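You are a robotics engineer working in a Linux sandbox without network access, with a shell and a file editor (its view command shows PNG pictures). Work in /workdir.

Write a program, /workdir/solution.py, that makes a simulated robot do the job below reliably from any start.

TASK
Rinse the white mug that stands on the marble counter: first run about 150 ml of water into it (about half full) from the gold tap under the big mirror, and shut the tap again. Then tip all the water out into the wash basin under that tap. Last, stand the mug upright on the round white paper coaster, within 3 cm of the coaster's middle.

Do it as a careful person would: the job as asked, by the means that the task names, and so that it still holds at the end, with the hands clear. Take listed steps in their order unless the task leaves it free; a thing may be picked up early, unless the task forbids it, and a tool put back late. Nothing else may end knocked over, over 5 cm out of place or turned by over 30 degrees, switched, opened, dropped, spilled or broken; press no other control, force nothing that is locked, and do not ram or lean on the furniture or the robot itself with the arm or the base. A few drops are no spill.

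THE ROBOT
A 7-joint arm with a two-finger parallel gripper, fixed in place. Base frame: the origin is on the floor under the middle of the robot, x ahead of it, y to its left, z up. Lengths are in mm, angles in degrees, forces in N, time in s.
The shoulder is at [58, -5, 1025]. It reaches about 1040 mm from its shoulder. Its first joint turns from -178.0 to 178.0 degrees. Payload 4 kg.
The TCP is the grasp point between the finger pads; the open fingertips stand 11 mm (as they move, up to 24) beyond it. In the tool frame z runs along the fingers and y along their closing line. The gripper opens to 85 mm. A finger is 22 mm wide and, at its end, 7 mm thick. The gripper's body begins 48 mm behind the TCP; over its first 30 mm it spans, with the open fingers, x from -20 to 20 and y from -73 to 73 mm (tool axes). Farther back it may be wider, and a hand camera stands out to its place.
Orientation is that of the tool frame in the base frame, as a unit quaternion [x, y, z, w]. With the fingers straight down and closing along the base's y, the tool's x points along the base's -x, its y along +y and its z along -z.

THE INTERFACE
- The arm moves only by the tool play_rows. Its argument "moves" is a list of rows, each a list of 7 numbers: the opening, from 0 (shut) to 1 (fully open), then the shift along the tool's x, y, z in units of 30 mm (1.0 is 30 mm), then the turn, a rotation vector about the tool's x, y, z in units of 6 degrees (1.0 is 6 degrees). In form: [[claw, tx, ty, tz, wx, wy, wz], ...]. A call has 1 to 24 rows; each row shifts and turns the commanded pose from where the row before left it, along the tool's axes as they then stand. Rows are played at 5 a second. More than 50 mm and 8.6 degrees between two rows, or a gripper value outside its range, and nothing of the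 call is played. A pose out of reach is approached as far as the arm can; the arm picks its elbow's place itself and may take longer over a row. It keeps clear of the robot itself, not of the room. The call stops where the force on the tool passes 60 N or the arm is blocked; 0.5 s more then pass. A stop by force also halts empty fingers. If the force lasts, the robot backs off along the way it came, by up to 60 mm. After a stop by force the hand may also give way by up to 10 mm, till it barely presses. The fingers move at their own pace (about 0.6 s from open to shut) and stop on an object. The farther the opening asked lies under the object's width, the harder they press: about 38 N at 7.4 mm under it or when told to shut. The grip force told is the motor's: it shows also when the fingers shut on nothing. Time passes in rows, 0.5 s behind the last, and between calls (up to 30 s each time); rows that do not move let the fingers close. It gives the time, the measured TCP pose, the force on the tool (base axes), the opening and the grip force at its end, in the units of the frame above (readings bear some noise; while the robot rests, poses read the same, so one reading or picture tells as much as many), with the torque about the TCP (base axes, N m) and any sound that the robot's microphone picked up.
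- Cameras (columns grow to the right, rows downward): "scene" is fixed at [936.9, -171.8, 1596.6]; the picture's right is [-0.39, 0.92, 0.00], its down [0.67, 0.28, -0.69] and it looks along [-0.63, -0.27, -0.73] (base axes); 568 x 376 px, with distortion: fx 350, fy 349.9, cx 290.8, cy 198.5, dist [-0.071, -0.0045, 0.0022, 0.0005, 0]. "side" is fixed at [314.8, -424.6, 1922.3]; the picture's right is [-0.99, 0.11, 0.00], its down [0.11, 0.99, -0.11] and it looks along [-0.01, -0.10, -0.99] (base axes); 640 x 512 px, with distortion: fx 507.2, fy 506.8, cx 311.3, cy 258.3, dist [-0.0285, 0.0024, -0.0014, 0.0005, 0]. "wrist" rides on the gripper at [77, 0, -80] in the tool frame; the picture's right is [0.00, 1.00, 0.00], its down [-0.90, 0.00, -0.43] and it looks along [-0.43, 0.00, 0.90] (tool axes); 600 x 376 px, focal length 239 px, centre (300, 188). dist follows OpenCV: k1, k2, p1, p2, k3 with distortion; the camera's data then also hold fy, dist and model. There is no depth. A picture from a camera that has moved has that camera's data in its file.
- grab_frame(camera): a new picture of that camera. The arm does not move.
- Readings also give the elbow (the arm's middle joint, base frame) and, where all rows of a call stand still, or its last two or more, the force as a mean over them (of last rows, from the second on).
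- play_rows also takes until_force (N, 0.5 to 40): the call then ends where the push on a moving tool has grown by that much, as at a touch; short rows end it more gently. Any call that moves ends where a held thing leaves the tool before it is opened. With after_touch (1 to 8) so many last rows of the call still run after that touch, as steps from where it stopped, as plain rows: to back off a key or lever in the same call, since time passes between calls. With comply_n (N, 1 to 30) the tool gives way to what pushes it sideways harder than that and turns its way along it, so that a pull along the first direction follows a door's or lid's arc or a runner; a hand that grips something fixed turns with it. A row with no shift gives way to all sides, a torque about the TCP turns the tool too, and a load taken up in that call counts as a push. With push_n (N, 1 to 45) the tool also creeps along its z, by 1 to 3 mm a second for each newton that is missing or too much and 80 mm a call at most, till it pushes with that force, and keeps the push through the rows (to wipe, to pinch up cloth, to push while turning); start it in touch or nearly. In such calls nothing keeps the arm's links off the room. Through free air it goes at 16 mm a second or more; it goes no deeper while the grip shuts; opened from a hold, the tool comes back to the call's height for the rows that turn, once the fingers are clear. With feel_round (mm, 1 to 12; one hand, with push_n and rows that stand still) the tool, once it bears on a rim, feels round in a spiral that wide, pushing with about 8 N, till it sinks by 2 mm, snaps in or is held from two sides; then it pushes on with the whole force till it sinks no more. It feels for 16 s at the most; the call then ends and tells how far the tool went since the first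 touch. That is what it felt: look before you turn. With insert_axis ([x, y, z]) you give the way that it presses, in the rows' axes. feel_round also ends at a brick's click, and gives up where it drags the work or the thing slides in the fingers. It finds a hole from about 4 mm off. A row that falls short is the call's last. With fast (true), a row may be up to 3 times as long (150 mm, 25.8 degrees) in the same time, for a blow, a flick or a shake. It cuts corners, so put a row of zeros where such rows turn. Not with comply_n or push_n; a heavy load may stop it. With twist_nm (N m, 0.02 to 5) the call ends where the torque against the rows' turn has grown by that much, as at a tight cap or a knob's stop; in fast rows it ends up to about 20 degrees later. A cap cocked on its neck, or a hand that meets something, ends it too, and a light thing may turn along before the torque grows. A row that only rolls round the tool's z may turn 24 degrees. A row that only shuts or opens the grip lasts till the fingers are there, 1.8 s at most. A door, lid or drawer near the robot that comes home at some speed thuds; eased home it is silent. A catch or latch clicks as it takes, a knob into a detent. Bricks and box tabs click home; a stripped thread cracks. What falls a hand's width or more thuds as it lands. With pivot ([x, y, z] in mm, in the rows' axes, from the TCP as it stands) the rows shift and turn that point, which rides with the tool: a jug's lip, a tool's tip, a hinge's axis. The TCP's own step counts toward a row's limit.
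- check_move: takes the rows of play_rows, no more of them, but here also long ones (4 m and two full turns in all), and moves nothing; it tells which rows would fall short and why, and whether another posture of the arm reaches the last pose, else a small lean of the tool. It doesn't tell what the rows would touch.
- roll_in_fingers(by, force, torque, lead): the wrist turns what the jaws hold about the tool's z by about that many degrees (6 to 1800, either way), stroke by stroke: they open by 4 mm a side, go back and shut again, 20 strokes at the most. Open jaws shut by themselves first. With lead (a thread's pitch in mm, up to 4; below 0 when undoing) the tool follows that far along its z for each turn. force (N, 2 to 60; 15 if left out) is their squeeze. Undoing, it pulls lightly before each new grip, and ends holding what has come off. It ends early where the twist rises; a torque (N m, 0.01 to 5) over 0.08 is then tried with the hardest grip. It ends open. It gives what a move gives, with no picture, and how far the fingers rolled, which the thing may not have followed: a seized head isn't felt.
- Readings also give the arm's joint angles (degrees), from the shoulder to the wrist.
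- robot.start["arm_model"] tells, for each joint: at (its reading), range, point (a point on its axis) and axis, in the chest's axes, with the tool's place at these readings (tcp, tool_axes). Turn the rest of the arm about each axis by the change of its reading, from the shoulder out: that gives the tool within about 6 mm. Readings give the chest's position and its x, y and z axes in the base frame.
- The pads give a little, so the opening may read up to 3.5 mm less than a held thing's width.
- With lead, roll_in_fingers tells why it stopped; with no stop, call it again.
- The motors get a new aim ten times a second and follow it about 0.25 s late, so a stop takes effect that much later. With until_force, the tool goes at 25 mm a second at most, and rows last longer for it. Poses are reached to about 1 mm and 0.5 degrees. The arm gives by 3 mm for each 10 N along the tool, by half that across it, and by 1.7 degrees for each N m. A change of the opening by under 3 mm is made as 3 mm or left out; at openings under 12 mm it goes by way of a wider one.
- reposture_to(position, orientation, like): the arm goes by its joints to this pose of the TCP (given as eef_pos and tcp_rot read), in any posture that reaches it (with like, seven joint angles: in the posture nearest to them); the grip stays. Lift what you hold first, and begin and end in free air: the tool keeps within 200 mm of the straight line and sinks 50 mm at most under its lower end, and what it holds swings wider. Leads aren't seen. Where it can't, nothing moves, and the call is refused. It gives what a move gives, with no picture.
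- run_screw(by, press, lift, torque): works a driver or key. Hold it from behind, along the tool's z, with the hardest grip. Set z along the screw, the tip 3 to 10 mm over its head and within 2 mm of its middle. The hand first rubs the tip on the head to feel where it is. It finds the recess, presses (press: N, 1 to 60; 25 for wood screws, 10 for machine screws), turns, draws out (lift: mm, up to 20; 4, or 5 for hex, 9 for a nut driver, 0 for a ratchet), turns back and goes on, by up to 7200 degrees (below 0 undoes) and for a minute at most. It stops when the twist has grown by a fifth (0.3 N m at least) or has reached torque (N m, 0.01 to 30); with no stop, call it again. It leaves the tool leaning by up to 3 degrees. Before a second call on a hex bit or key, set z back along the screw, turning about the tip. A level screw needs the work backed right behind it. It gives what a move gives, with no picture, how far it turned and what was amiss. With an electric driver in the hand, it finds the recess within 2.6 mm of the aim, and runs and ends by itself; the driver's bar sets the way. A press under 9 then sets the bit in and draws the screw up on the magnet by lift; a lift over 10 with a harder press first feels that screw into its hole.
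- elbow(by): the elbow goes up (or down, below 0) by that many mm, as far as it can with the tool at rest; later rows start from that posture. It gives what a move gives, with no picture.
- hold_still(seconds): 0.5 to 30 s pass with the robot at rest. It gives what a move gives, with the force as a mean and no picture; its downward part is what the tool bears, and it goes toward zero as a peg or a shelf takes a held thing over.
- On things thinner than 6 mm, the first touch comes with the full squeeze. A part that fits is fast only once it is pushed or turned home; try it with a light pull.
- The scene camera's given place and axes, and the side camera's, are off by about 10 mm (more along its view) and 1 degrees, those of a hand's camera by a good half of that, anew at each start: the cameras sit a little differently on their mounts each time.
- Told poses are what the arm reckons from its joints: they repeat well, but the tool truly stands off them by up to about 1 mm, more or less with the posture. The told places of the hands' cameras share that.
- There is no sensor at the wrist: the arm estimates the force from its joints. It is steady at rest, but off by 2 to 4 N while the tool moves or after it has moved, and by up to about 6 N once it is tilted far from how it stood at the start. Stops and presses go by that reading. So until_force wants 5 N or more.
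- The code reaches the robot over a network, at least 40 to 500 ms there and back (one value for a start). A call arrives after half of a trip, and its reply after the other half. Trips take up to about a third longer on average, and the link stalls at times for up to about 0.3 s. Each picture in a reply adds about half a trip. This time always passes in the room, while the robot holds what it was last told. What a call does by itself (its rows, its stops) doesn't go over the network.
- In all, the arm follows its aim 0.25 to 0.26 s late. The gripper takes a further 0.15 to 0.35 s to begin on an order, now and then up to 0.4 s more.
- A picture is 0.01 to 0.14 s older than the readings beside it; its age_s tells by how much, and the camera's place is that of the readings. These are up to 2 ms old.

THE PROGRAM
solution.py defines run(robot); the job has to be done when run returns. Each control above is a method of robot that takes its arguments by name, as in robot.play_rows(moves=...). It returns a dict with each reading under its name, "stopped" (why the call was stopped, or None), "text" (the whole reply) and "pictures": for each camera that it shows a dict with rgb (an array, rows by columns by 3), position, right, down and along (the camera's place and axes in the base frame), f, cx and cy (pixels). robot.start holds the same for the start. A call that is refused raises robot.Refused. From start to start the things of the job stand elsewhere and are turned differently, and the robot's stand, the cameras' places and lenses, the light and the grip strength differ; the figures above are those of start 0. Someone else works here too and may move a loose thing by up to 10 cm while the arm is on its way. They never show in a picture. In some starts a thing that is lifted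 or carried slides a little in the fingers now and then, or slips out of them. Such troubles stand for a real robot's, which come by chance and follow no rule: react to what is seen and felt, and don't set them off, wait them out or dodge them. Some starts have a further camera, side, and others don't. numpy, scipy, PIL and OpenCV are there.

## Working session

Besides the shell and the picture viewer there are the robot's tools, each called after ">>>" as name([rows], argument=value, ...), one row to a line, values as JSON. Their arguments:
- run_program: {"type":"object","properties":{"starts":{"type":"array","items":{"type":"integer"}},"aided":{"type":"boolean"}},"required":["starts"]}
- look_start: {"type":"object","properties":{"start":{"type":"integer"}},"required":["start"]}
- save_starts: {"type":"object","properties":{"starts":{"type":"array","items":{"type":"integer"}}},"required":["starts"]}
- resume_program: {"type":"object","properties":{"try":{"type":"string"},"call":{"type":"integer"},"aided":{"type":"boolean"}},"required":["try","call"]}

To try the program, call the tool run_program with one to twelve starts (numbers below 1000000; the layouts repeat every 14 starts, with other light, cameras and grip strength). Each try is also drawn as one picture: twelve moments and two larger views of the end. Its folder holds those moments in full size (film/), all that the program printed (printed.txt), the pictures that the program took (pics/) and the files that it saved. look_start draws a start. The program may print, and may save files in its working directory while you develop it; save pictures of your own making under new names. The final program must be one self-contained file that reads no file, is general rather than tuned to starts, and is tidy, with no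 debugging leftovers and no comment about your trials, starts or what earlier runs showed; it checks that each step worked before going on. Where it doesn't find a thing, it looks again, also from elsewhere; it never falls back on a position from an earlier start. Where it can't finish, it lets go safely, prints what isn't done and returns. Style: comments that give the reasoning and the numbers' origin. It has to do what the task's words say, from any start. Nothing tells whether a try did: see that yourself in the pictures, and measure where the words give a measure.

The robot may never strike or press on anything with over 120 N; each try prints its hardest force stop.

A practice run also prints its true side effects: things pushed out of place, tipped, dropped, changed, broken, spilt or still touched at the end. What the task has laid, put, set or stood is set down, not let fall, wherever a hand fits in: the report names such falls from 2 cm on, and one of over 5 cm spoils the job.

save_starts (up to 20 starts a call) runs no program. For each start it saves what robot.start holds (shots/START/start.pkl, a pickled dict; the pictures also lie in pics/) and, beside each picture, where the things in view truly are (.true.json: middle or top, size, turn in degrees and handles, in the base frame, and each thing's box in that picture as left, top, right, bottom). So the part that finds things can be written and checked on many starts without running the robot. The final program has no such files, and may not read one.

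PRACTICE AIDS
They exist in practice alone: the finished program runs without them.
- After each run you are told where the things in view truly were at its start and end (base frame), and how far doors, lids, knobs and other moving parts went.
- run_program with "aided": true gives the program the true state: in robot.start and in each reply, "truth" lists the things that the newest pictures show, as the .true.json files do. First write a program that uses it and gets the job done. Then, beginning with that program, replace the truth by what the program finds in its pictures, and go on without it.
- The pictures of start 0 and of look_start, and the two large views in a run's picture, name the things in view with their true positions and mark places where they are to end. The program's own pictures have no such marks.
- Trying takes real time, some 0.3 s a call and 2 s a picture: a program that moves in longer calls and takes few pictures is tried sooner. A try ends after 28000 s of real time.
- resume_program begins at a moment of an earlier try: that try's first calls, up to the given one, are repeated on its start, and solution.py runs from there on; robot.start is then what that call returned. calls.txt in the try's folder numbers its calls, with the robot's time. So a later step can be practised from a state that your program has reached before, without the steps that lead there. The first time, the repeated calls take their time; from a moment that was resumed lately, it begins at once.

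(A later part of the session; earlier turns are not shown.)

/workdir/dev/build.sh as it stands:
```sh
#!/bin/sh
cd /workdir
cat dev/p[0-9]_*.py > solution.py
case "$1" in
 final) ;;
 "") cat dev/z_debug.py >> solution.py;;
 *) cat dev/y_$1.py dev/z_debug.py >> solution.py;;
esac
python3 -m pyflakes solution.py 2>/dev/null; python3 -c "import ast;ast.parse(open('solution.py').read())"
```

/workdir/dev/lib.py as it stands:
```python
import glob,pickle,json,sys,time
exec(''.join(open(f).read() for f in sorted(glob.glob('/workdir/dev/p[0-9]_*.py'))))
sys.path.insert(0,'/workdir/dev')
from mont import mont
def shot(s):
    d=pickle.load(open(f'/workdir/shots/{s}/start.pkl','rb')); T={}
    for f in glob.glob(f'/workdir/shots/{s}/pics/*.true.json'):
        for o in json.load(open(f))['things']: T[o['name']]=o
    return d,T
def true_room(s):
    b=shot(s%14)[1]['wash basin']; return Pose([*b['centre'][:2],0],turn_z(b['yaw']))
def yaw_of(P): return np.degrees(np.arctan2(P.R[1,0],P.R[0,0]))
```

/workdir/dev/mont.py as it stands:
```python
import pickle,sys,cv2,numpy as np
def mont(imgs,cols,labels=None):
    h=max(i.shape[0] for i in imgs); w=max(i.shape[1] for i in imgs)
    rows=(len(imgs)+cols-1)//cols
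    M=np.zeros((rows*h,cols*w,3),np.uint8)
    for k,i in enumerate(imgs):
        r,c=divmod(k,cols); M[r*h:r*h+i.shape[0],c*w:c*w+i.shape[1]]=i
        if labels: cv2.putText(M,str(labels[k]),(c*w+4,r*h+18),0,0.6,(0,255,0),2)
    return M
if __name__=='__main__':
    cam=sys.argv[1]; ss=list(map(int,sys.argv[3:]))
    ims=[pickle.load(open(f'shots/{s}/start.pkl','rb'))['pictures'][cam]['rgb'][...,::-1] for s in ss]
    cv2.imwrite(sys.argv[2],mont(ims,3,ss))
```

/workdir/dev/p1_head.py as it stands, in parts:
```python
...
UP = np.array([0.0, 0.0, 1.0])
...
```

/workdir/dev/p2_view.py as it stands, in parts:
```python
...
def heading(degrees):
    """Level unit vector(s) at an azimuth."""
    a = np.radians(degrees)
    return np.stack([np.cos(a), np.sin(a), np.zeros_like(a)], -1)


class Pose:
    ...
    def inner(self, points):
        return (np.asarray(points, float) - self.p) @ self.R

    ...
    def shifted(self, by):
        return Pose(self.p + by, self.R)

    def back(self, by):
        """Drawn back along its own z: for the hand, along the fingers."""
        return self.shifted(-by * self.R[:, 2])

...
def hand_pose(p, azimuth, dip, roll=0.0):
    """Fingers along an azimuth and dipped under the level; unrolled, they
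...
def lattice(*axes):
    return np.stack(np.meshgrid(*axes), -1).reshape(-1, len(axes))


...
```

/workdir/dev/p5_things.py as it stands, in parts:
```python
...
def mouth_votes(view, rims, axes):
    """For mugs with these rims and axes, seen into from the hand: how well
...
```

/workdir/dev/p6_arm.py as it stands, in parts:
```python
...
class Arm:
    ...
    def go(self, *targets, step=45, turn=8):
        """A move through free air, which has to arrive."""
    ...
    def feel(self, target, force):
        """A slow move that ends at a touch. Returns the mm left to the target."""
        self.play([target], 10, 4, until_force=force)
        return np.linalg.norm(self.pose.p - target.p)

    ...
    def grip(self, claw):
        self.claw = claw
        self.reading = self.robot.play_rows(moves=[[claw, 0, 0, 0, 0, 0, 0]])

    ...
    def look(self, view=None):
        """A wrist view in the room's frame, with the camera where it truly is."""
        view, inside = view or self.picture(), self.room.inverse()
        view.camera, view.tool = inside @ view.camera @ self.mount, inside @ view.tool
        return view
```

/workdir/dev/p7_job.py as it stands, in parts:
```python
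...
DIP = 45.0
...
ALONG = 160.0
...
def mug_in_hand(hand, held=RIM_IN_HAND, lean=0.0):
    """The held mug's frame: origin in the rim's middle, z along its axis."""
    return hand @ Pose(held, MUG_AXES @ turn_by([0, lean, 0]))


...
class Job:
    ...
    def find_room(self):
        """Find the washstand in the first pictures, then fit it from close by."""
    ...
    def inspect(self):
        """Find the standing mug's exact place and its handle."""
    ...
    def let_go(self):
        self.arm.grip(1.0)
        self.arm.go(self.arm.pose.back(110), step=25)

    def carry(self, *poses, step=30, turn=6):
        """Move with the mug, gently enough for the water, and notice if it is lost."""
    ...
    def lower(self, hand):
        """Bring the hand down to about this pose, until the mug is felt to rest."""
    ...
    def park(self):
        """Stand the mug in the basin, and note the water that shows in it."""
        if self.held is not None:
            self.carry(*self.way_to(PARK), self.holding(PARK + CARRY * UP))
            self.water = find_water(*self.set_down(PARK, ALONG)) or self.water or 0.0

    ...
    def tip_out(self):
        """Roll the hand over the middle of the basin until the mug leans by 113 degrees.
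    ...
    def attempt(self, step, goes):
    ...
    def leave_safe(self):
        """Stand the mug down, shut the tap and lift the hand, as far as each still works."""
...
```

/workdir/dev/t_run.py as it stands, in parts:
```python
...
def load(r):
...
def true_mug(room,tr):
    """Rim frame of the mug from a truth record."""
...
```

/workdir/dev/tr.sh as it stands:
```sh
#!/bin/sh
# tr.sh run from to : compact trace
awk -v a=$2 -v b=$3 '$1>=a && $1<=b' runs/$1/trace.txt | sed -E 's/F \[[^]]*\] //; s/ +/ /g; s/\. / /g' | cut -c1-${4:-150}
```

>>> run_program(starts=[47,48,49,50,51,52,53,54], aided=true)

```text
start 47: the program ran to its end; ended at 212 s after 105 calls; force stops 0; side effects: none; picture: runs/026_start47/film.png
truly, at the start (base frame, mm): mug middle [624.0, -493.0, 867.0], turned 180.0 degrees; wash basin middle [221.0, -674.0, 601.0], turned 180.0 degrees; right coaster top [647.0, -593.0, 820.0], turned -163.0 degrees
truly, at the end (base frame, mm): mug middle [632.0, -598.0, 868.0], turned -176.0 degrees; wash basin middle [221.0, -674.0, 601.0], turned 180.0 degrees; right coaster top [647.0, -593.0, 820.0], turned -163.0 degrees; paper coaster middle [647.0, -593.0, 820.0], turned 176.0 degrees; polishing cloth middle [692.0, -821.0, 919.0], its own corners [[799.0, -913.0, 921.0], [584.0, -914.0, 921.0], [579.0, -910.0, 918.0], [821.0, -949.0, 918.0]], 54% lying open
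truly, parts that move: basin tap knob turns from 0 (shut) to 90 (open) degrees: 0 at the start, 0 to 18.3 on the way, 0 at the end; bamboo box drawer slides from 0 (shut) to 150 (open) mm: 0 at the start, 0 to 0 on the way, 0 at the end; wash basin stopper turns from 0 (shut) to 90 (open) degrees: 90 at the start, 90 to 90 on the way, 90 at the end
turn_knob True knob 18.9
catch_water 154.150 knob 18.9
turn_knob False knob 1.5
water 158
The mug holds about 158 ml and the tap is shut.
The mug is rinsed and stands on the coaster.
t 211.4

start 48: the program ran to its end; ended at 199 s after 108 calls; force stops 0; side effects: none; picture: runs/026_start48/film.png
truly, at the start (base frame, mm): mug middle [684.0, -480.0, 867.0], turned 180.0 degrees; wash basin middle [221.0, -674.0, 601.0], turned -180.0 degrees; right coaster top [576.0, -648.0, 820.0], turned -87.0 degrees
truly, at the end (base frame, mm): mug middle [561.0, -644.0, 868.0], turned 165.0 degrees; wash basin middle [221.0, -674.0, 601.0], turned -180.0 degrees; right coaster top [576.0, -648.0, 820.0], turned -87.0 degrees; paper coaster middle [576.0, -648.0, 820.0], turned -108.0 degrees
truly, parts that move: bamboo box drawer slides from 0 (shut) to 150 (open) mm: 0 at the start, 0 to 0 on the way, 0 at the end; basin tap knob turns from 0 (shut) to 90 (open) degrees: 0 at the start, 0 to 18.7 on the way, 0 at the end; wash basin stopper turns from 0 (shut) to 90 (open) degrees: 90 at the start, 90 to 90 on the way, 90 at the end; top supply drawer slides from 0 (shut) to 360 (open) mm: 0 at the start, 0 to 0 on the way, 0 at the end; right cleaning cupboard door turns from 0 (shut) to 100 (open) degrees: 0 at the start, 0 to 0 on the way, 0 at the end; top narrow drawer slides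 from 0 (shut) to 360 (open) mm: 0 at the start, 0 to 0 on the way, 0 at the end; left cleaning cupboard door turns from 0 (shut) to 100 (open) degrees: 0 at the start, 0 to 0 on the way, 0 at the end
turn_knob True knob 19.4
catch_water 150.046 knob 19.4
turn_knob False knob 1.3
water 148
The mug holds about 148 ml and the tap is shut.
The mug is rinsed and stands on the coaster.
t 198.7

start 49: the program ran to its end; ended at 251 s after 111 calls; force stops 0; side effects: none; picture: runs/026_start49/film.png
truly, at the start (base frame, mm): mug middle [840.0, -237.0, 867.0], turned 180.0 degrees; wash basin middle [321.0, -574.0, 601.0], turned -180.0 degrees; right coaster top [754.0, -412.0, 820.0], turned 166.0 degrees
truly, at the end (base frame, mm): mug middle [741.0, -416.0, 868.0], turned -174.0 degrees; wash basin middle [321.0, -574.0, 601.0], turned -180.0 degrees; right coaster top [754.0, -412.0, 820.0], turned 166.0 degrees; paper coaster middle [754.0, -412.0, 820.0], turned 146.0 degrees
truly, parts that move: basin tap knob turns from 0 (shut) to 90 (open) degrees: 0 at the start, 0 to 18.7 on the way, 0.1 at the end; bamboo box drawer slides from 0 (shut) to 150 (open) mm: 0 at the start, 0 to 0 on the way, 0 at the end; wash basin stopper turns from 0 (shut) to 90 (open) degrees: 90 at the start, 90 to 90 on the way, 90 at the end; top supply drawer slides from 0 (shut) to 360 (open) mm: 0 at the start, 0 to 0 on the way, 0 at the end; left cleaning cupboard door turns from 0 (shut) to 100 (open) degrees: 0 at the start, 0 to 0 on the way, 0 at the end; top narrow drawer slides from 0 (shut) to 360 (open) mm: 0 at the start, 0 to 0 on the way, 0 at the end; right cleaning cupboard door turns from 0 (shut) to 100 (open) degrees: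 0 at the start, 0 to 0 on the way, 0 at the end
turn_knob True knob 19.6
catch_water 152.087 knob 19.6
turn_knob False knob 1.6
water 146
The mug holds about 146 ml and the tap is shut.
The mug is rinsed and stands on the coaster.
t 250.7

start 50: the program ran to its end; ended at 204 s after 107 calls; force stops 0; side effects: none; picture: runs/026_start50/film.png
truly, at the start (base frame, mm): mug middle [531.0, 231.0, 867.0], turned -90.0 degrees; wash basin middle [574.0, -79.0, 601.0], turned -90.0 degrees; right coaster top [442.0, 464.0, 820.0], turned 22.0 degrees; guest soap middle [734.0, 72.0, 835.0], turned -60.0 degrees; soap dish middle [725.0, 70.0, 826.0], turned -108.0 degrees; polishing cloth middle [721.0, 392.0, 919.0], its own corners [[812.0, 499.0, 921.0], [814.0, 284.0, 921.0], [809.0, 279.0, 918.0], [849.0, 521.0, 918.0]], 54% lying open; paper coaster middle [442.0, 464.0, 820.0], turned 2.0 degrees
truly, at the end (base frame, mm): mug middle [446.0, 449.0, 868.0], turned -85.0 degrees; wash basin middle [574.0, -79.0, 601.0], turned -90.0 degrees; right coaster top [442.0, 464.0, 820.0], turned 22.0 degrees; paper coaster middle [442.0, 464.0, 820.0], turned 2.0 degrees; polishing cloth middle [721.0, 392.0, 919.0], its own corners [[812.0, 499.0, 921.0], [814.0, 284.0, 921.0], [809.0, 279.0, 918.0], [849.0, 521.0, 918.0]], 54% lying open; drinking glass middle [390.0, 617.0, 864.0], turned -90.0 degrees; bamboo box drawer middle [702.0, 404.0, 853.0], slid to 0.0 (shut 0.0, open 150.0)
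truly, parts that move: bamboo box drawer slides from 0 (shut) to 150 (open) mm: 0 at the start, 0 to 0 on the way, 0 at the end; basin tap knob turns from 0 (shut) to 90 (open) degrees: 0 at the start, 0 to 18.9 on the way, -0 at the end; wash basin stopper turns from 0 (shut) to 90 (open) degrees: 90 at the start, 90 to 90 on the way, 90 at the end
turn_knob True knob 19.2
catch_water 144.707 knob 19.2
turn_knob False knob 0.9
water 143
The mug holds about 143 ml and the tap is shut.
The mug is rinsed and stands on the coaster.
t 203.5

start 51: the program ran to its end; ended at 209 s after 107 calls; force stops 0; side effects: none; picture: runs/026_start51/film.png
truly, at the start (base frame, mm): mug middle [672.0, -608.0, 867.0], turned 180.0 degrees; wash basin middle [271.0, -674.0, 601.0], turned 180.0 degrees; right coaster top [658.0, -501.0, 820.0], turned -45.0 degrees
truly, at the end (base frame, mm): mug middle [641.0, -503.0, 868.0], turned 180.0 degrees; wash basin middle [271.0, -674.0, 601.0], turned 180.0 degrees; right coaster top [658.0, -501.0, 820.0], turned -45.0 degrees; paper coaster middle [658.0, -501.0, 820.0], turned -65.0 degrees
truly, parts that move: bamboo box drawer slides from 0 (shut) to 150 (open) mm: 0 at the start, 0 to 0 on the way, 0 at the end; basin tap knob turns from 0 (shut) to 90 (open) degrees: 0 at the start, 0 to 18.6 on the way, 0.1 at the end; wash basin stopper turns from 0 (shut) to 90 (open) degrees: 90 at the start, 90 to 90 on the way, 90 at the end
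turn_knob True knob 19.3
catch_water 149.246 knob 19.3
turn_knob False knob 1.6
water 143
The mug holds about 143 ml and the tap is shut.
The mug is rinsed and stands on the coaster.
t 208.9

start 52: the program ran to its end; ended at 292 s after 128 calls; force stops 0; side effects: none; picture: runs/026_start52/film.png
truly, at the start (base frame, mm): mug middle [535.0, -354.0, 867.0], turned 180.0 degrees; wash basin middle [171.0, -624.0, 601.0], turned 180.0 degrees; right coaster top [669.0, -486.0, 820.0], turned -170.0 degrees; paper coaster middle [669.0, -486.0, 820.0], turned 169.0 degrees
truly, at the end (base frame, mm): mug middle [655.0, -489.0, 868.0], turned -175.0 degrees; wash basin middle [171.0, -624.0, 601.0], turned 180.0 degrees; right coaster top [669.0, -486.0, 820.0], turned -170.0 degrees; paper coaster middle [669.0, -486.0, 820.0], turned 169.0 degrees; polishing cloth middle [642.0, -771.0, 919.0], its own corners [[749.0, -863.0, 921.0], [534.0, -864.0, 921.0], [529.0, -859.0, 918.0], [771.0, -899.0, 918.0]], 54% lying open; bamboo box drawer middle [654.0, -752.0, 853.0], slid to 0.0 (shut 0.0, open 150.0); drinking glass middle [866.0, -440.0, 864.0], turned 180.0 degrees
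truly, parts that move: bamboo box drawer slides from 0 (shut) to 150 (open) mm: 0 at the start, 0 to 0 on the way, 0 at the end; basin tap knob turns from 0 (shut) to 90 (open) degrees: 0 at the start, 0 to 18.7 on the way, 0.1 at the end; wash basin stopper turns from 0 (shut) to 90 (open) degrees: 90 at the start, 90 to 90 on the way, 90 at the end
turn_knob True knob 19.8
catch_water 149.656 knob 19.8
turn_knob False knob 1.4
water 145
The mug holds about 145 ml and the tap is shut.
The mug is rinsed and stands on the coaster.
t 291.4

start 53: the program ran to its end; ended at 201 s after 110 calls; force stops 0; side effects: none; picture: runs/026_start53/film.png
truly, at the start (base frame, mm): mug middle [668.0, -293.0, 867.0], turned 180.0 degrees; wash basin middle [221.0, -624.0, 601.0], turned 180.0 degrees; right coaster top [691.0, -579.0, 820.0], turned -156.0 degrees; basin tap knob middle [110.0, -798.0, 879.0], turned to 0.0 degrees (shut 0.0, open 90.0)
truly, at the end (base frame, mm): mug middle [675.0, -582.0, 868.0], turned -178.0 degrees; wash basin middle [221.0, -624.0, 601.0], turned 180.0 degrees; right coaster top [691.0, -579.0, 820.0], turned -156.0 degrees; paper coaster middle [691.0, -579.0, 820.0], turned -177.0 degrees; polishing cloth middle [692.0, -771.0, 919.0], its own corners [[799.0, -863.0, 921.0], [584.0, -864.0, 921.0], [579.0, -860.0, 918.0], [821.0, -899.0, 918.0]], 54% lying open; bamboo box drawer middle [704.0, -752.0, 853.0], slid to 0.0 (shut 0.0, open 150.0); drinking glass middle [900.0, -440.0, 864.0], turned 180.0 degrees
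truly, parts that move: basin tap knob turns from 0 (shut) to 90 (open) degrees: 0 at the start, 0 to 18.7 on the way, 0 at the end; bamboo box drawer slides from 0 (shut) to 150 (open) mm: 0 at the start, 0 to 0 on the way, 0 at the end; wash basin stopper turns from 0 (shut) to 90 (open) degrees: 90 at the start, 90 to 90 on the way, 90 at the end; top supply drawer slides from 0 (shut) to 360 (open) mm: 0 at the start, 0 to 0 on the way, 0 at the end; left cleaning cupboard door turns from 0 (shut) to 100 (open) degrees: 0 at the start, 0 to 0 on the way, 0 at the end; top narrow drawer slides from 0 (shut) to 360 (open) mm: 0 at the start, 0 to 0 on the way, 0 at the end; mirror light button slides from 0 (shut) to 4 (open) mm: -0 at the start, -0 to -0 on the way, -0 at the end
turn_knob True knob 19.5
catch_water 151.252 knob 19.5
turn_knob False knob 1.5
water 160
The mug holds about 160 ml and the tap is shut.
The mug is rinsed and stands on the coaster.
t 200.8

start 54: the program ran to its end; ended at 471 s after 274 calls; force stops 0; side effects: none; picture: runs/026_start54/film.png
truly, at the start (base frame, mm): mug middle [413.0, 435.0, 867.0], turned -90.0 degrees; wash basin middle [624.0, 71.0, 601.0], turned -90.0 degrees; right coaster top [597.0, 583.0, 820.0], turned 21.0 degrees
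truly, at the end (base frame, mm): mug middle [505.0, 107.0, 727.0], turned -84.0 degrees; wash basin middle [624.0, 71.0, 601.0], turned -90.0 degrees; right coaster top [622.0, 619.0, 820.0], turned 19.0 degrees; basin tap knob middle [798.0, -40.0, 879.0], turned to 0.0 degrees (shut 0.0, open 90.0)
truly, parts that move: basin tap knob turns from 0 (shut) to 90 (open) degrees: 0 at the start, 0 to 18.7 on the way, 0 at the end; bamboo box drawer slides from 0 (shut) to 150 (open) mm: 0 at the start, 0 to 0 on the way, 0 at the end; wash basin stopper turns from 0 (shut) to 90 (open) degrees: 90 at the start, 90 to 90 on the way, 90 at the end; mirror light button slides from 0 (shut) to 4 (open) mm: -0 at the start, -0 to -0 on the way, -0 at the end
turn_knob True knob 18.9
Trying again, as the mug slipped out of the fingers.
turn_knob False knob 1.0
turn_knob True knob 19.4
catch_water 152.967 knob 19.4
turn_knob False knob 1.3
water 152
The mug holds about 152 ml and the tap is shut.
Trying again, as a pose was out of reach.
Trying again, as a pose was out of reach.
Trying again, as a pose was out of reach.
Trying again, as a pose was out of reach.
Trying again, as a pose was out of reach.
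Trying again, as a pose was out of reach.
Trying again, as a pose was out of reach.
Trying again, as a pose was out of reach.
Trying again, as a pose was out of reach.
Trying again, as a pose was out of reach.
Trying again, as a pose was out of reach.
Stopping, as a pose was out of reach. Not done: stand the mug on the coaster.
t 470.6
```

```bash
cd /workdir && grep -n '> place' runs/026_start54/trace.txt | head -3; t=$(grep '> place' runs/026_start54/trace.txt | head -1 | cut -d' ' -f1); sh dev/tr.sh 026_start54 $t $(python3 -c "print($t+48)") 170; grep 'TRUE coaster' runs/026_start54/trace.txt
```

```text
270:320.4 > place 
300:335.6 > place 
309:340.4 > place 
320.4 play_ 3 [ -57.5 -131.6 825.4] az160 w 77.3 31.0 q [-19, 41, -10, 122, 103, -39, -27] 
320.4 > see_held 
320.4 TRUE #36 mug [ -63.2 -130 848.5] h6 tilt 3
320.4 find_held #36 [ -59.8 -130.4 849.9] -4.216 
320.4 held-nominal (f,s,u) [-0.5 -0.1 0.5] lean -4 w 77.3 slid 6
320.4 find_water #36 0.000 
320.4 > place 
320.4 > search_mug 
320.4 > search_coaster 
320.4 > take 
320.4 held-nominal (f,s,u) [-0.5 -0.1 0.5] lean -4 w 77.3 
323.4 play_ 9 [-186.6 -141.8 925.4] az160 w 77.3 30.3 q [2, 24, -12, 119, 113, -32, -64] 
325.6 play_ 8 [-347.9 -142.4 927.5] az145 w 78.3 30.8 q [32, 28, -10, 112, 102, -6, -88] 
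325.6 > see_held 
325.6 TRUE #37 mug [-351.3 -140.9 915.5] h-4 tilt 1
325.6 find_held #37 None 
325.6 held-nominal (f,s,u) [-0.5 -0.1 0.5] lean -4 w 78.3 slid inf
325.6 find_coaster #37 [-514 -24 820.] 
327.7 play_ 4 [-394.8 -124.6 927.4] az140 w 78.3 30.9 q [53, 31, 12, 105, 112, -10, -111] 
327.7 > see_held 
327.7 TRUE #38 mug [-398 -122.1 915.5] h-9 tilt 1
327.7 find_held #38 None 
327.7 held-nominal (f,s,u) [-0.5 -0.1 0.5] lean -4 w 78.3 slid inf
327.7 find_coaster #38 [-513 -23 820.] 
327.7 > set_down [-513 -23 915.] 140.000
330.3 play_ 7 [-510.2 -27 927.6] az140 w 78.3 30.8 q [62, 50, 32, 72, 125, -30, -138] 
330.3 > see_held 
330.3 TRUE #39 mug [-513.8 -24.8 915.5] h-9 tilt 1
330.3 TRUE coaster [-546.9 0.4 820 ]
330.3 find_held #39 None 
330.3 held-nominal (f,s,u) [-0.5 -0.1 0.5] lean -4 w 78.3 slid inf
333.0 elbow 0 [-510.7 -26.6 927.7] az141 w 78.3 30.3 q [51, 48, 10, 71, 154, -23, -157] 
334.4 play_ 4 [-513.9 -25.5 922.6] az140 w 78.3 30.6 q [51, 48, 9, 72, 153, -20, -155] 
335.6 hold_ 0 [-513.9 -25.4 922.5] az140 w 78.3 31.3 q [51, 48, 9, 72, 153, -20, -155] 
335.6 ! set_down a pose was out of reach
335.6 ! place a pose was out of reach
335.6 > place 
335.6 > search_mug 
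335.6 > search_coaster 
335.6 > take 
335.6 held-nominal (f,s,u) [-0.5 -0.1 0.5] lean -4 w 78.3 
338.0 play_ 9 [-369.2 -164.3 921.4] az134 w 77.9 30.8 q [54, 27, 6, 113, 137, 1, -142] 
339.2 play_ 3 [-366.4 -169.6 921.2] az135 w 77.9 30.7 q [53, 27, 5, 114, 137, 1, -141] 
340.4 hold_ 0 [-366.4 -169.6 921.2] az135 w 77.9 31.0 q [53, 27, 5, 114, 137, 1, -141] 
340.4 ! place a pose was out of reach
340.4 > place 
340.4 > search_mug 
340.4 > search_coaster 
340.4 > take 
340.4 held-nominal (f,s,u) [-0.5 -0.1 0.5] lean -4 w 77.9 
341.6 play_ 3 [-366.2 -169.1 921.3] az135 w 77.9 30.4 q [54, 27, 6, 114, 136, 1, -141] 
342.8 play_ 3 [-370 -168.8 924.7] az136 w 77.9 30.3 q [51, 26, 2, 114, 137, 2, -140] 
342.8 > see_held 
342.8 TRUE #40 mug [-374.5 -165.2 918.5] h-18 tilt 1
342.8 find_held #40 None 
342.8 held-nominal (f,s,u) [-0.5 -0.1 0.5] lean -4 w 77.9 slid inf
342.8 find_coaster #40 [-548 2 820.] 
345.4 play_ 5 [-446.9 -175.6 925 ] az121 w 77.9 30.5 q [96, 43, 54, 100, 130, -18, -169] 
345.4 > see_held 
345.4 TRUE #41 mug [-451.2 -171.3 919.5] h-34 tilt 1
345.4 find_held #41 None 
345.4 held-nominal (f,s,u) [-0.5 -0.1 0.5] lean -4 w 77.9 slid inf
345.4 find_coaster #41 [-549 3 820.] 
347.2 elbow 0 [-447 -175.6 925.2] az121 w 77.9 30.8 q [94, 42, 51, 100, 137, -16, -175] 
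348.6 play_ 4 [-472.9 -131.6 924.5] az121 w 77.9 30.8 q [92, 49, 56, 91, 126, -24, -166] 
348.6 > see_held 
348.6 TRUE #42 mug [-477 -127.2 918.5] h-34 tilt 1
348.6 find_held #42 None 
348.6 held-nominal (f,s,u) [-0.5 -0.1 0.5] lean -4 w 77.9 slid inf
348.6 find_coaster #42 [-548 2 820.] 
348.6 > set_down [-548 2 915.] 120.000
350.6 elbow 0 [-473 -131.6 924.9] az120 w 77.9 30.6 q [88, 46, 49, 91, 138, -20, -175] 
352.6 play_ 7 [-547.2 -2.7 924.7] az121 w 77.9 30.6 q [75, 66, 64, 56, 121, -44, -175] 
352.6 > see_held 
352.6 TRUE #43 mug [-550.7 2 918.5] h-34 tilt 1
352.6 find_held #43 None 
352.6 held-nominal (f,s,u) [-0.5 -0.1 0.5] lean -4 w 77.9 slid inf
354.1 elbow 0 [-547 -2.6 925 ] az121 w 77.9 31.2 q [75, 65, 64, 56, 121, -44, -175] 
355.5 play_ 4 [-549.4 -1.7 921.1] az120 w 77.9 30.6 q [76, 66, 64, 56, 121, -42, -175] 
356.7 hold_ 0 [-549.4 -1.7 921.1] az120 w 77.9 31.0 q [76, 66, 64, 56, 121, -42, -175] 
356.7 ! set_down a pose was out of reach
356.7 ! place a pose was out of reach
356.7 > place 
356.7 > search_mug 
356.7 > search_coaster 
356.7 > take 
356.7 held-nominal (f,s,u) [-0.5 -0.1 0.5] lean -4 w 77.9 
357.8 elbow 0 [-549.4 -1.7 921.1] az120 w 77.9 30.8 q [75, 65, 62, 56, 124, -41, -176] 
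360.2 play_ 9 [-446.3 -172 920.7] az121 w 77.9 30.7 q [98, 46, 59, 100, 120, -21, -161] 
361.4 play_ 3 [-443.8 -176.6 920.6] az120 w 77.9 31.1 q [100, 47, 62, 101, 119, -23, -160] 
362.6 hold_ 0 [-443.8 -176.6 920.6] az120 w 77.9 31.4 q [100, 47, 62, 101, 119, -23, -160] 
362.6 ! place a pose was out of reach
362.6 > place 
362.6 > search_mug 
362.6 > search_coaster 
362.6 > take 
362.6 held-nominal (f,s,u) [-0.5 -0.1 0.5] lean -4 w 77.9 
363.8 elbow 0 [-443.8 -176.6 920.6] az120 w 77.9 30.7 q [97, 44, 55, 100, 128, -19, -168] 
365.0 play_ 3 [-446.1 -177.5 921.4] az120 w 77.9 31.1 q [97, 44, 56, 100, 128, -19, -168] 
366.2 play_ 3 [-445.7 -174.4 925.4] az120 w 77.9 30.3 q [98, 45, 57, 100, 126, -20, -165] 
366.2 > see_held 
366.2 TRUE #44 mug [-448.2 -170.3 919.5] h-34 tilt 0
366.2 find_held #44 None 
366.2 held-nominal (f,s,u) [-0.5 -0.1 0.5] lean -4 w 77.9 slid inf
366.2 find_coaster #44 [-547 1 820.] 
368.0 elbow 0 [-445.8 -174.3 925.8] az120 w 77.9 30.5 q [96, 43, 54, 100, 133, -18, -171] 
28.1    TRUE coaster [-510.7  -29.5  820. ]
330.3    TRUE coaster [-546.9    0.4  820. ]
407.1    TRUE coaster [-546.9   -0.6  820. ]
434.9    TRUE coaster [-547.9    0.4  820. ]
```

View /workdir/runs/026_start54/film.png

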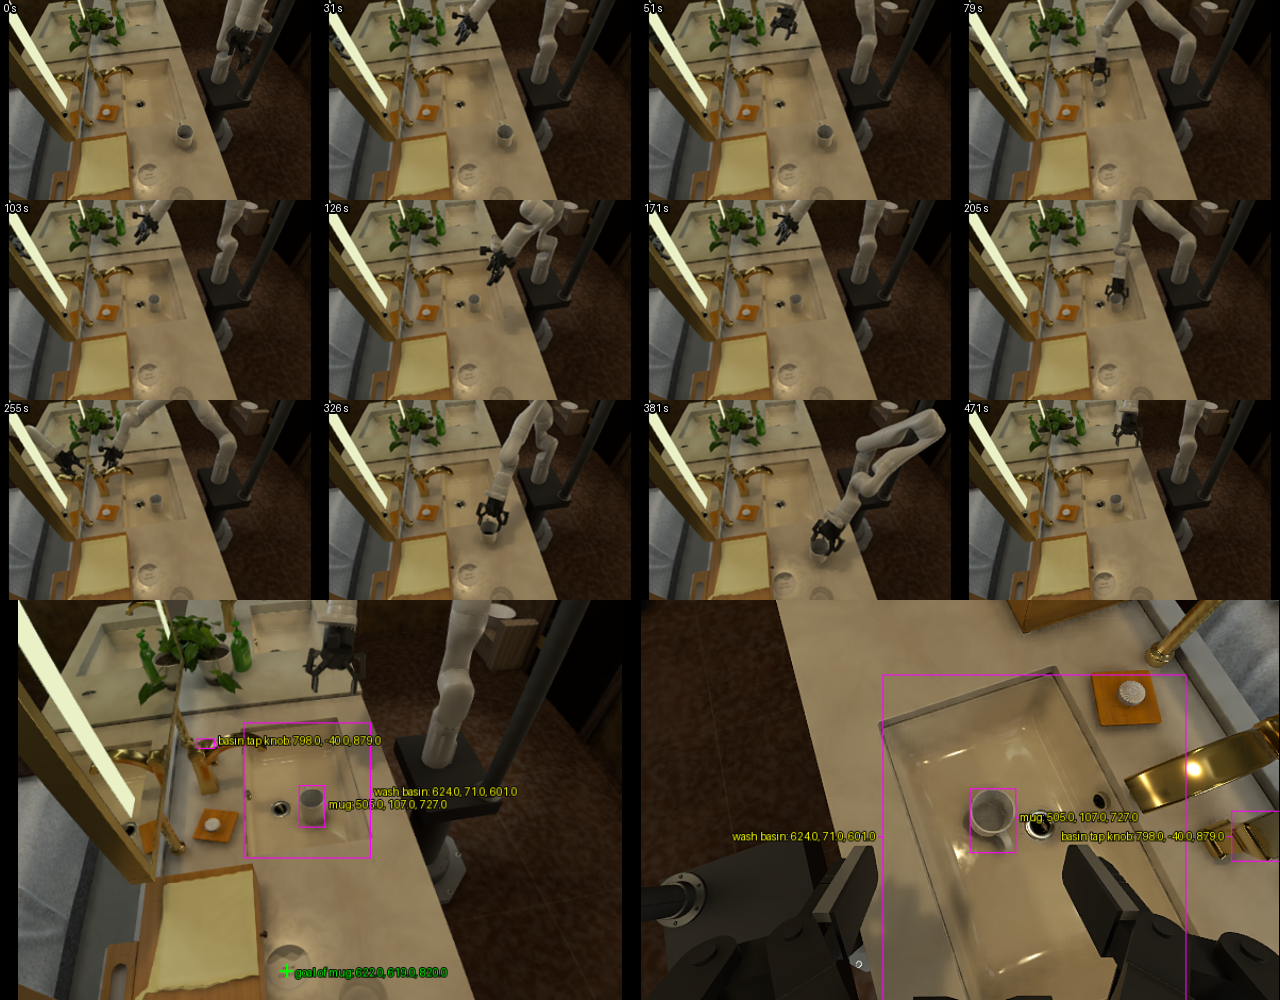

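```bash
cd /workdir && cat dev/show.py; python3 dev/show.py 2 026_start54:36,37,39,41
```

```text
import pickle,cv2,sys
sys.path.insert(0,'dev')
from mont import mont
ims=[];labs=[]
for a in sys.argv[2:]:
    run,tags=a.split(':')
    L=pickle.load(open(f'runs/{run}/log.pkl','rb'))
    for t in tags.split(','):
        if t.isdigit(): l=L[int(t)]
        else:
            name,_,k=t.partition('#'); l=[x for x in L if x['tag']==name][int(k or 0)]
        ims.append(l['pic']['rgb'][...,::-1]); labs.append(run[4:]+' '+t)
cv2.imwrite('view/a.png',mont(ims,int(sys.argv[1]),labs))
```

View /workdir/view/a.png

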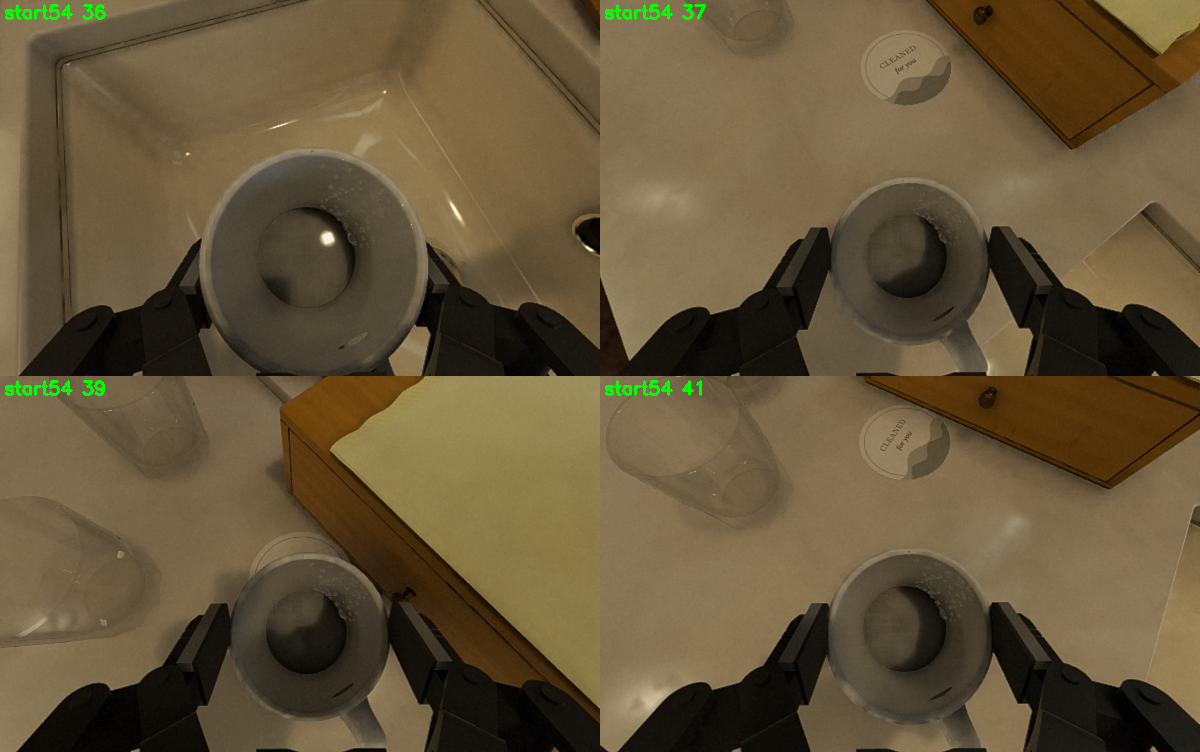

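```bash
cd /workdir
cat > dev/y_shallow.py <<'E'


# ======== practice harness: pictures of the mug gripped near its rim ========
def run(robot):
    import random
    job=Job(robot); arm=job.arm; job.find_room()
    rnd=random.Random(int(robot.start['eef_pos'][0]*10+robot.start['joint angles'][3]*100))
    def series(depths,counter):
        for depth in depths:
            job.inspect(); az=job.handle+180; rim=job.rim
            dip=rnd.choice((45,45,45,38,55)); f=rnd.uniform(-4,4)
            hand=hand_pose(rim-depth*UP-(3+f)*heading(az),az,dip)
            arm.go(hand.back(90)); arm.feel(hand,8); arm.grip(0.0); arm.look()
            up=hand.shifted(20*UP); level=hand_pose(up.p,az,DIP)
            job.carry(up,level); arm.look()
            if counter:
                z=935-depth; over=hand_pose([-330,-130,z],rnd.uniform(135,170),DIP); mid=hand_pose([-170,-130,z],ALONG,DIP)
                job.carry(mid,over); arm.look(); job.carry(mid,level)
            job.carry(up); job.lower(hand); job.let_go()
    try:
        job.attempt(job.fill,5)
        series([rnd.uniform(2,12),rnd.uniform(-6,2),rnd.uniform(-13,-6)],False)
        job.tip_out(); job.park()
        series([rnd.uniform(4,14),rnd.uniform(-3,4),rnd.uniform(-9,-3),rnd.uniform(-14,-9)],True)
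    except Trouble as e: print('FAILED',e)
    job.leave_safe()
E
dev/build.sh shallow; cat > dev/t_54.py <<'E'
from t_run import *
room,V=load('026_start54')
for i in range(36,50):
    v=V[i]
    if 'mug' not in v.truth: continue
    m=true_mug(room,v.truth['mug']); u=mug_in_hand(v.tool)
    R=u.R
    x=lattice(np.arange(-3,3.1,.5),np.arange(-3,3.1,.5),np.arange(-3,3.1,.5))
    a,b=mouth_votes(v,m.p+x,np.repeat(R[None],len(x),0))
    print(i,u.inner(m.p).round(1),a.max().round(2),b[a.argmax()].round(2))
E
cd dev; python3 t_54.py
```

```text
36 [ 0.3  0.6 -0. ] 1.0 0.11
37 [  2.3   1.2 -36.1] 0.53 0.06
38 [  2.6   0.8 -35.9] 0.55 0.16
39 [  2.7   1.2 -36.1] 0.54 0.0
40 [  2.3   0.8 -29.6] 0.5 -0.02
41 [  2.2   0.9 -28.7] 0.53 0.07
42 [  2.9   0.5 -29.3] 0.49 -0.03
43 [  2.4   0.9 -29.6] 0.57 0.04
44 [  2.4   0.1 -29.6] 0.51 0.15
45 [  2.4  -0.3 -28.7] 0.48 0.13
46 [  2.6   0.  -29.1] 0.57 -0.03
47 [  2.7   0.3 -29.1] 0.51 0.22
48 [  2.5   0.7 -29.3] 0.47 0.13
49 [  2.4   0.3 -28.7] 0.57 -0.03
```

>>> run_program(starts=[54,55,56,57,58,59,60,61], aided=true)

```text
start 54: the program ran to its end; ended at 402 s after 220 calls; force stops 0; side effects: mug tipped; picture: runs/027_start54/film.png
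truly, at the start (base frame, mm): mug middle [413.0, 435.0, 867.0], turned -90.0 degrees; wash basin middle [624.0, 71.0, 601.0], turned -90.0 degrees; right coaster top [597.0, 583.0, 820.0], turned 21.0 degrees
truly, at the end (base frame, mm): mug middle [604.0, 244.0, 711.0], turned 165.0 degrees; wash basin middle [624.0, 71.0, 601.0], turned -90.0 degrees; right coaster top [597.0, 583.0, 820.0], turned 21.0 degrees; basin tap knob middle [798.0, -40.0, 879.0], turned to 0.0 degrees (shut 0.0, open 90.0)
truly, parts that move: bamboo box drawer slides from 0 (shut) to 150 (open) mm: 0 at the start, 0 to 0 on the way, 0 at the end; basin tap knob turns from 0 (shut) to 90 (open) degrees: 0 at the start, 0 to 18.8 on the way, 0 at the end; wash basin stopper turns from 0 (shut) to 90 (open) degrees: 90 at the start, 90 to 90 on the way, 90 at the end
turn_knob True knob 19.4
Trying again, as the mug was moved.
Trying again, as the mug slipped out of the fingers.
turn_knob False knob 1.1
turn_knob True knob 19.3
catch_water 157.240 knob 19.3
turn_knob False knob 1.2
water 154
FAILED the mug is not where it was
t 402.2

start 55: the program ran to its end; ended at 352 s after 215 calls; force stops 0; side effects: none; picture: runs/027_start55/film.png
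truly, at the start (base frame, mm): mug middle [643.0, -428.0, 867.0], turned 180.0 degrees; wash basin middle [221.0, -624.0, 601.0], turned 180.0 degrees; right coaster top [628.0, -571.0, 820.0], turned -92.0 degrees
truly, at the end (base frame, mm): mug middle [261.0, -507.0, 727.0], turned -177.0 degrees; wash basin middle [221.0, -624.0, 601.0], turned 180.0 degrees; right coaster top [628.0, -571.0, 820.0], turned -92.0 degrees; basin tap knob middle [110.0, -798.0, 879.0], turned to 0.0 degrees (shut 0.0, open 90.0)
truly, parts that move: bamboo box drawer slides from 0 (shut) to 150 (open) mm: 0 at the start, 0 to 0 on the way, 0 at the end; basin tap knob turns from 0 (shut) to 90 (open) degrees: 0 at the start, 0 to 18.8 on the way, 0 at the end; wash basin stopper turns from 0 (shut) to 90 (open) degrees: 90 at the start, 90 to 90 on the way, 90 at the end; left cleaning cupboard door turns from 0 (shut) to 100 (open) degrees: 0 at the start, 0 to 0 on the way, 0 at the end; top narrow drawer slides from 0 (shut) to 360 (open) mm: 0 at the start, 0 to 0 on the way, 0 at the end
turn_knob True knob 19.6
Trying again, as the mug was moved.
catch_water 149.341 knob 19.6
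turn_knob False knob 1.3
water 145
t 351.7

start 56: the program ran to its end; ended at 282 s after 161 calls; force stops 0; side effects: none; picture: runs/027_start56/film.png
truly, at the start (base frame, mm): mug middle [517.0, -416.0, 867.0], turned 180.0 degrees; wash basin middle [171.0, -624.0, 601.0], turned 180.0 degrees; right coaster top [676.0, -440.0, 820.0], turned 164.0 degrees; hair slide middle [-398.0, -420.0, 840.0], turned 83.0 degrees; basin tap knob middle [60.0, -798.0, 879.0], turned to 0.0 degrees (shut 0.0, open 90.0)
truly, at the end (base frame, mm): mug middle [256.0, -505.0, 727.0], turned 179.0 degrees; wash basin middle [171.0, -624.0, 601.0], turned 180.0 degrees; right coaster top [676.0, -440.0, 820.0], turned 164.0 degrees
truly, parts that move: basin tap knob turns from 0 (shut) to 90 (open) degrees: 0 at the start, 0 to 18.5 on the way, -0 at the end; bamboo box drawer slides from 0 (shut) to 150 (open) mm: 0 at the start, 0 to 0 on the way, 0 at the end; wash basin stopper turns from 0 (shut) to 90 (open) degrees: 90 at the start, 90 to 90 on the way, 90 at the end; top supply drawer slides from 0 (shut) to 360 (open) mm: 0 at the start, 0 to 0 on the way, 0 at the end; left cleaning cupboard door turns from 0 (shut) to 100 (open) degrees: 0 at the start, 0 to 0 on the way, 0 at the end; top narrow drawer slides from 0 (shut) to 360 (open) mm: 0 at the start, 0 to 0 on the way, 0 at the end
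turn_knob True knob 19.1
catch_water 143.335 knob 19.1
turn_knob False knob 1.4
water 141
FAILED the mug slipped out of the fingers
t 282.1

start 57: the program ran to its end; ended at 520 s after 257 calls; force stops 0; side effects: none; picture: runs/027_start57/film.png
truly, at the start (base frame, mm): mug middle [679.0, 126.0, 867.0], turned -135.0 degrees; wash basin middle [350.0, -462.0, 601.0], turned -135.0 degrees; right coaster top [602.0, -156.0, 820.0], turned -152.0 degrees; paper coaster middle [602.0, -156.0, 820.0], turned -173.0 degrees; polishing cloth middle [787.0, -232.0, 919.0], its own corners [[928.0, -221.0, 921.0], [777.0, -374.0, 921.0], [770.0, -374.0, 918.0], [969.0, -231.0, 918.0]], 54% lying open; bamboo box drawer middle [782.0, -210.0, 853.0], slid to 0.0 (shut 0.0, open 150.0); guest soap middle [570.0, -468.0, 835.0], turned -105.0 degrees; soap dish middle [563.0, -463.0, 826.0], turned -152.0 degrees
truly, at the end (base frame, mm): mug middle [293.0, -351.0, 727.0], turned -127.0 degrees; wash basin middle [350.0, -462.0, 601.0], turned -135.0 degrees; right coaster top [602.0, -156.0, 820.0], turned -152.0 degrees; basin tap knob middle [395.0, -663.0, 879.0], turned to 0.0 degrees (shut 0.0, open 90.0)
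truly, parts that move: bamboo box drawer slides from 0 (shut) to 150 (open) mm: 0 at the start, 0 to 0 on the way, 0 at the end; basin tap knob turns from 0 (shut) to 90 (open) degrees: 0 at the start, 0 to 19 on the way, 0 at the end; wash basin stopper turns from 0 (shut) to 90 (open) degrees: 90 at the start, 90 to 90 on the way, 90 at the end
turn_knob True knob 19.5
Trying again, as the mug is not where it was.
Trying again, as the mug is not where it was.
turn_knob False knob 0.9
turn_knob True knob 19.6
catch_water 153.694 knob 19.6
turn_knob False knob 1.2
water 152
t 519.6

start 58: the program ran to its end; ended at 570 s after 316 calls; force stops 0; side effects: none; picture: runs/027_start58/film.png
truly, at the start (base frame, mm): mug middle [515.0, 567.0, 867.0], turned -90.0 degrees; wash basin middle [674.0, 221.0, 601.0], turned -90.0 degrees; right coaster top [595.0, 692.0, 820.0], turned -127.0 degrees
truly, at the end (base frame, mm): mug middle [583.0, 265.0, 727.0], turned -111.0 degrees; wash basin middle [674.0, 221.0, 601.0], turned -90.0 degrees; right coaster top [595.0, 692.0, 820.0], turned -127.0 degrees
truly, parts that move: bamboo box drawer slides from 0 (shut) to 150 (open) mm: 0 at the start, 0 to 0 on the way, 0 at the end; basin tap knob turns from 0 (shut) to 90 (open) degrees: 0 at the start, 0 to 18.7 on the way, 0 at the end; wash basin stopper turns from 0 (shut) to 90 (open) degrees: 90 at the start, 90 to 90 on the way, 90 at the end
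turn_knob True knob 19.3
Trying again, as the mug slipped out of the fingers.
turn_knob False knob 1.3
turn_knob True knob 19.6
Trying again, as the mug was moved.
Trying again, as the mug slipped out of the fingers.
turn_knob False knob 1.5
turn_knob True knob 19.2
catch_water 152.449 knob 19.2
turn_knob False knob 1.2
water 146
FAILED the mug slipped out of the fingers
t 569.6

start 59: the program ran to its end; ended at 368 s after 226 calls; force stops 0; side effects: none; picture: runs/027_start59/film.png
truly, at the start (base frame, mm): mug middle [643.0, -325.0, 867.0], turned 180.0 degrees; wash basin middle [271.0, -574.0, 601.0], turned 180.0 degrees; right coaster top [752.0, -493.0, 820.0], turned -22.0 degrees
truly, at the end (base frame, mm): mug middle [315.0, -462.0, 727.0], turned -172.0 degrees; wash basin middle [271.0, -574.0, 601.0], turned 180.0 degrees; right coaster top [752.0, -493.0, 820.0], turned -22.0 degrees; basin tap knob middle [160.0, -748.0, 879.0], turned to 0.0 degrees (shut 0.0, open 90.0)
truly, parts that move: basin tap knob turns from 0 (shut) to 90 (open) degrees: 0 at the start, 0 to 18.5 on the way, 0 at the end; bamboo box drawer slides from 0 (shut) to 150 (open) mm: 0 at the start, 0 to 0 on the way, 0 at the end; wash basin stopper turns from 0 (shut) to 90 (open) degrees: 90 at the start, 90 to 90 on the way, 90 at the end
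turn_knob True knob 19.6
Trying again, as the mug was moved.
catch_water 149.963 knob 19.6
turn_knob False knob 1.5
water 145
t 367.7

start 60: the program ran to its end; ended at 360 s after 209 calls; force stops 0; side effects: none; picture: runs/027_start60/film.png
truly, at the start (base frame, mm): mug middle [726.0, -500.0, 867.0], turned 180.0 degrees; wash basin middle [271.0, -674.0, 601.0], turned 180.0 degrees; right coaster top [608.0, -643.0, 820.0], turned 1.0 degrees; hair slide middle [-298.0, -470.0, 840.0], turned 83.0 degrees
truly, at the end (base frame, mm): mug middle [308.0, -560.0, 727.0], turned 178.0 degrees; wash basin middle [271.0, -674.0, 601.0], turned 180.0 degrees; right coaster top [608.0, -643.0, 820.0], turned 1.0 degrees; basin tap knob middle [160.0, -848.0, 879.0], turned to 0.1 degrees (shut 0.0, open 90.0)
truly, parts that move: basin tap knob turns from 0 (shut) to 90 (open) degrees: 0 at the start, 0 to 18.6 on the way, 0.1 at the end; bamboo box drawer slides from 0 (shut) to 150 (open) mm: 0 at the start, 0 to 0 on the way, 0 at the end; wash basin stopper turns from 0 (shut) to 90 (open) degrees: 90 at the start, 90 to 90 on the way, 90 at the end
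turn_knob True knob 19.5
catch_water 150.544 knob 19.5
turn_knob False knob 1.5
water 152
t 359.9

start 61: the program ran to its end; ended at 388 s after 195 calls; force stops 0; side effects: none; picture: runs/027_start61/film.png
truly, at the start (base frame, mm): mug middle [624.0, -493.0, 867.0], turned 180.0 degrees; wash basin middle [221.0, -674.0, 601.0], turned -180.0 degrees; right coaster top [647.0, -593.0, 820.0], turned -163.0 degrees
truly, at the end (base frame, mm): mug middle [181.0, -593.0, 727.0], turned -174.0 degrees; wash basin middle [221.0, -674.0, 601.0], turned -180.0 degrees; right coaster top [647.0, -593.0, 820.0], turned -163.0 degrees
truly, parts that move: bamboo box drawer slides from 0 (shut) to 150 (open) mm: 0 at the start, 0 to 0 on the way, 0 at the end; basin tap knob turns from 0 (shut) to 90 (open) degrees: 0 at the start, 0 to 18.5 on the way, 0.6 at the end; wash basin stopper turns from 0 (shut) to 90 (open) degrees: 90 at the start, 90 to 90 on the way, 90 at the end; top supply drawer slides from 0 (shut) to 360 (open) mm: 0 at the start, 0 to 0 on the way, 0 at the end; left cleaning cupboard door turns from 0 (shut) to 100 (open) degrees: 0 at the start, 0 to 0 on the way, 0 at the end; top narrow drawer slides from 0 (shut) to 360 (open) mm: 0 at the start, 0 to 0 on the way, 0 at the end
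turn_knob True knob 19.1
catch_water 154.712 knob 19.1
turn_knob False knob 1.9
water 157
FAILED the mug slipped out of the fingers
t 387.4
```

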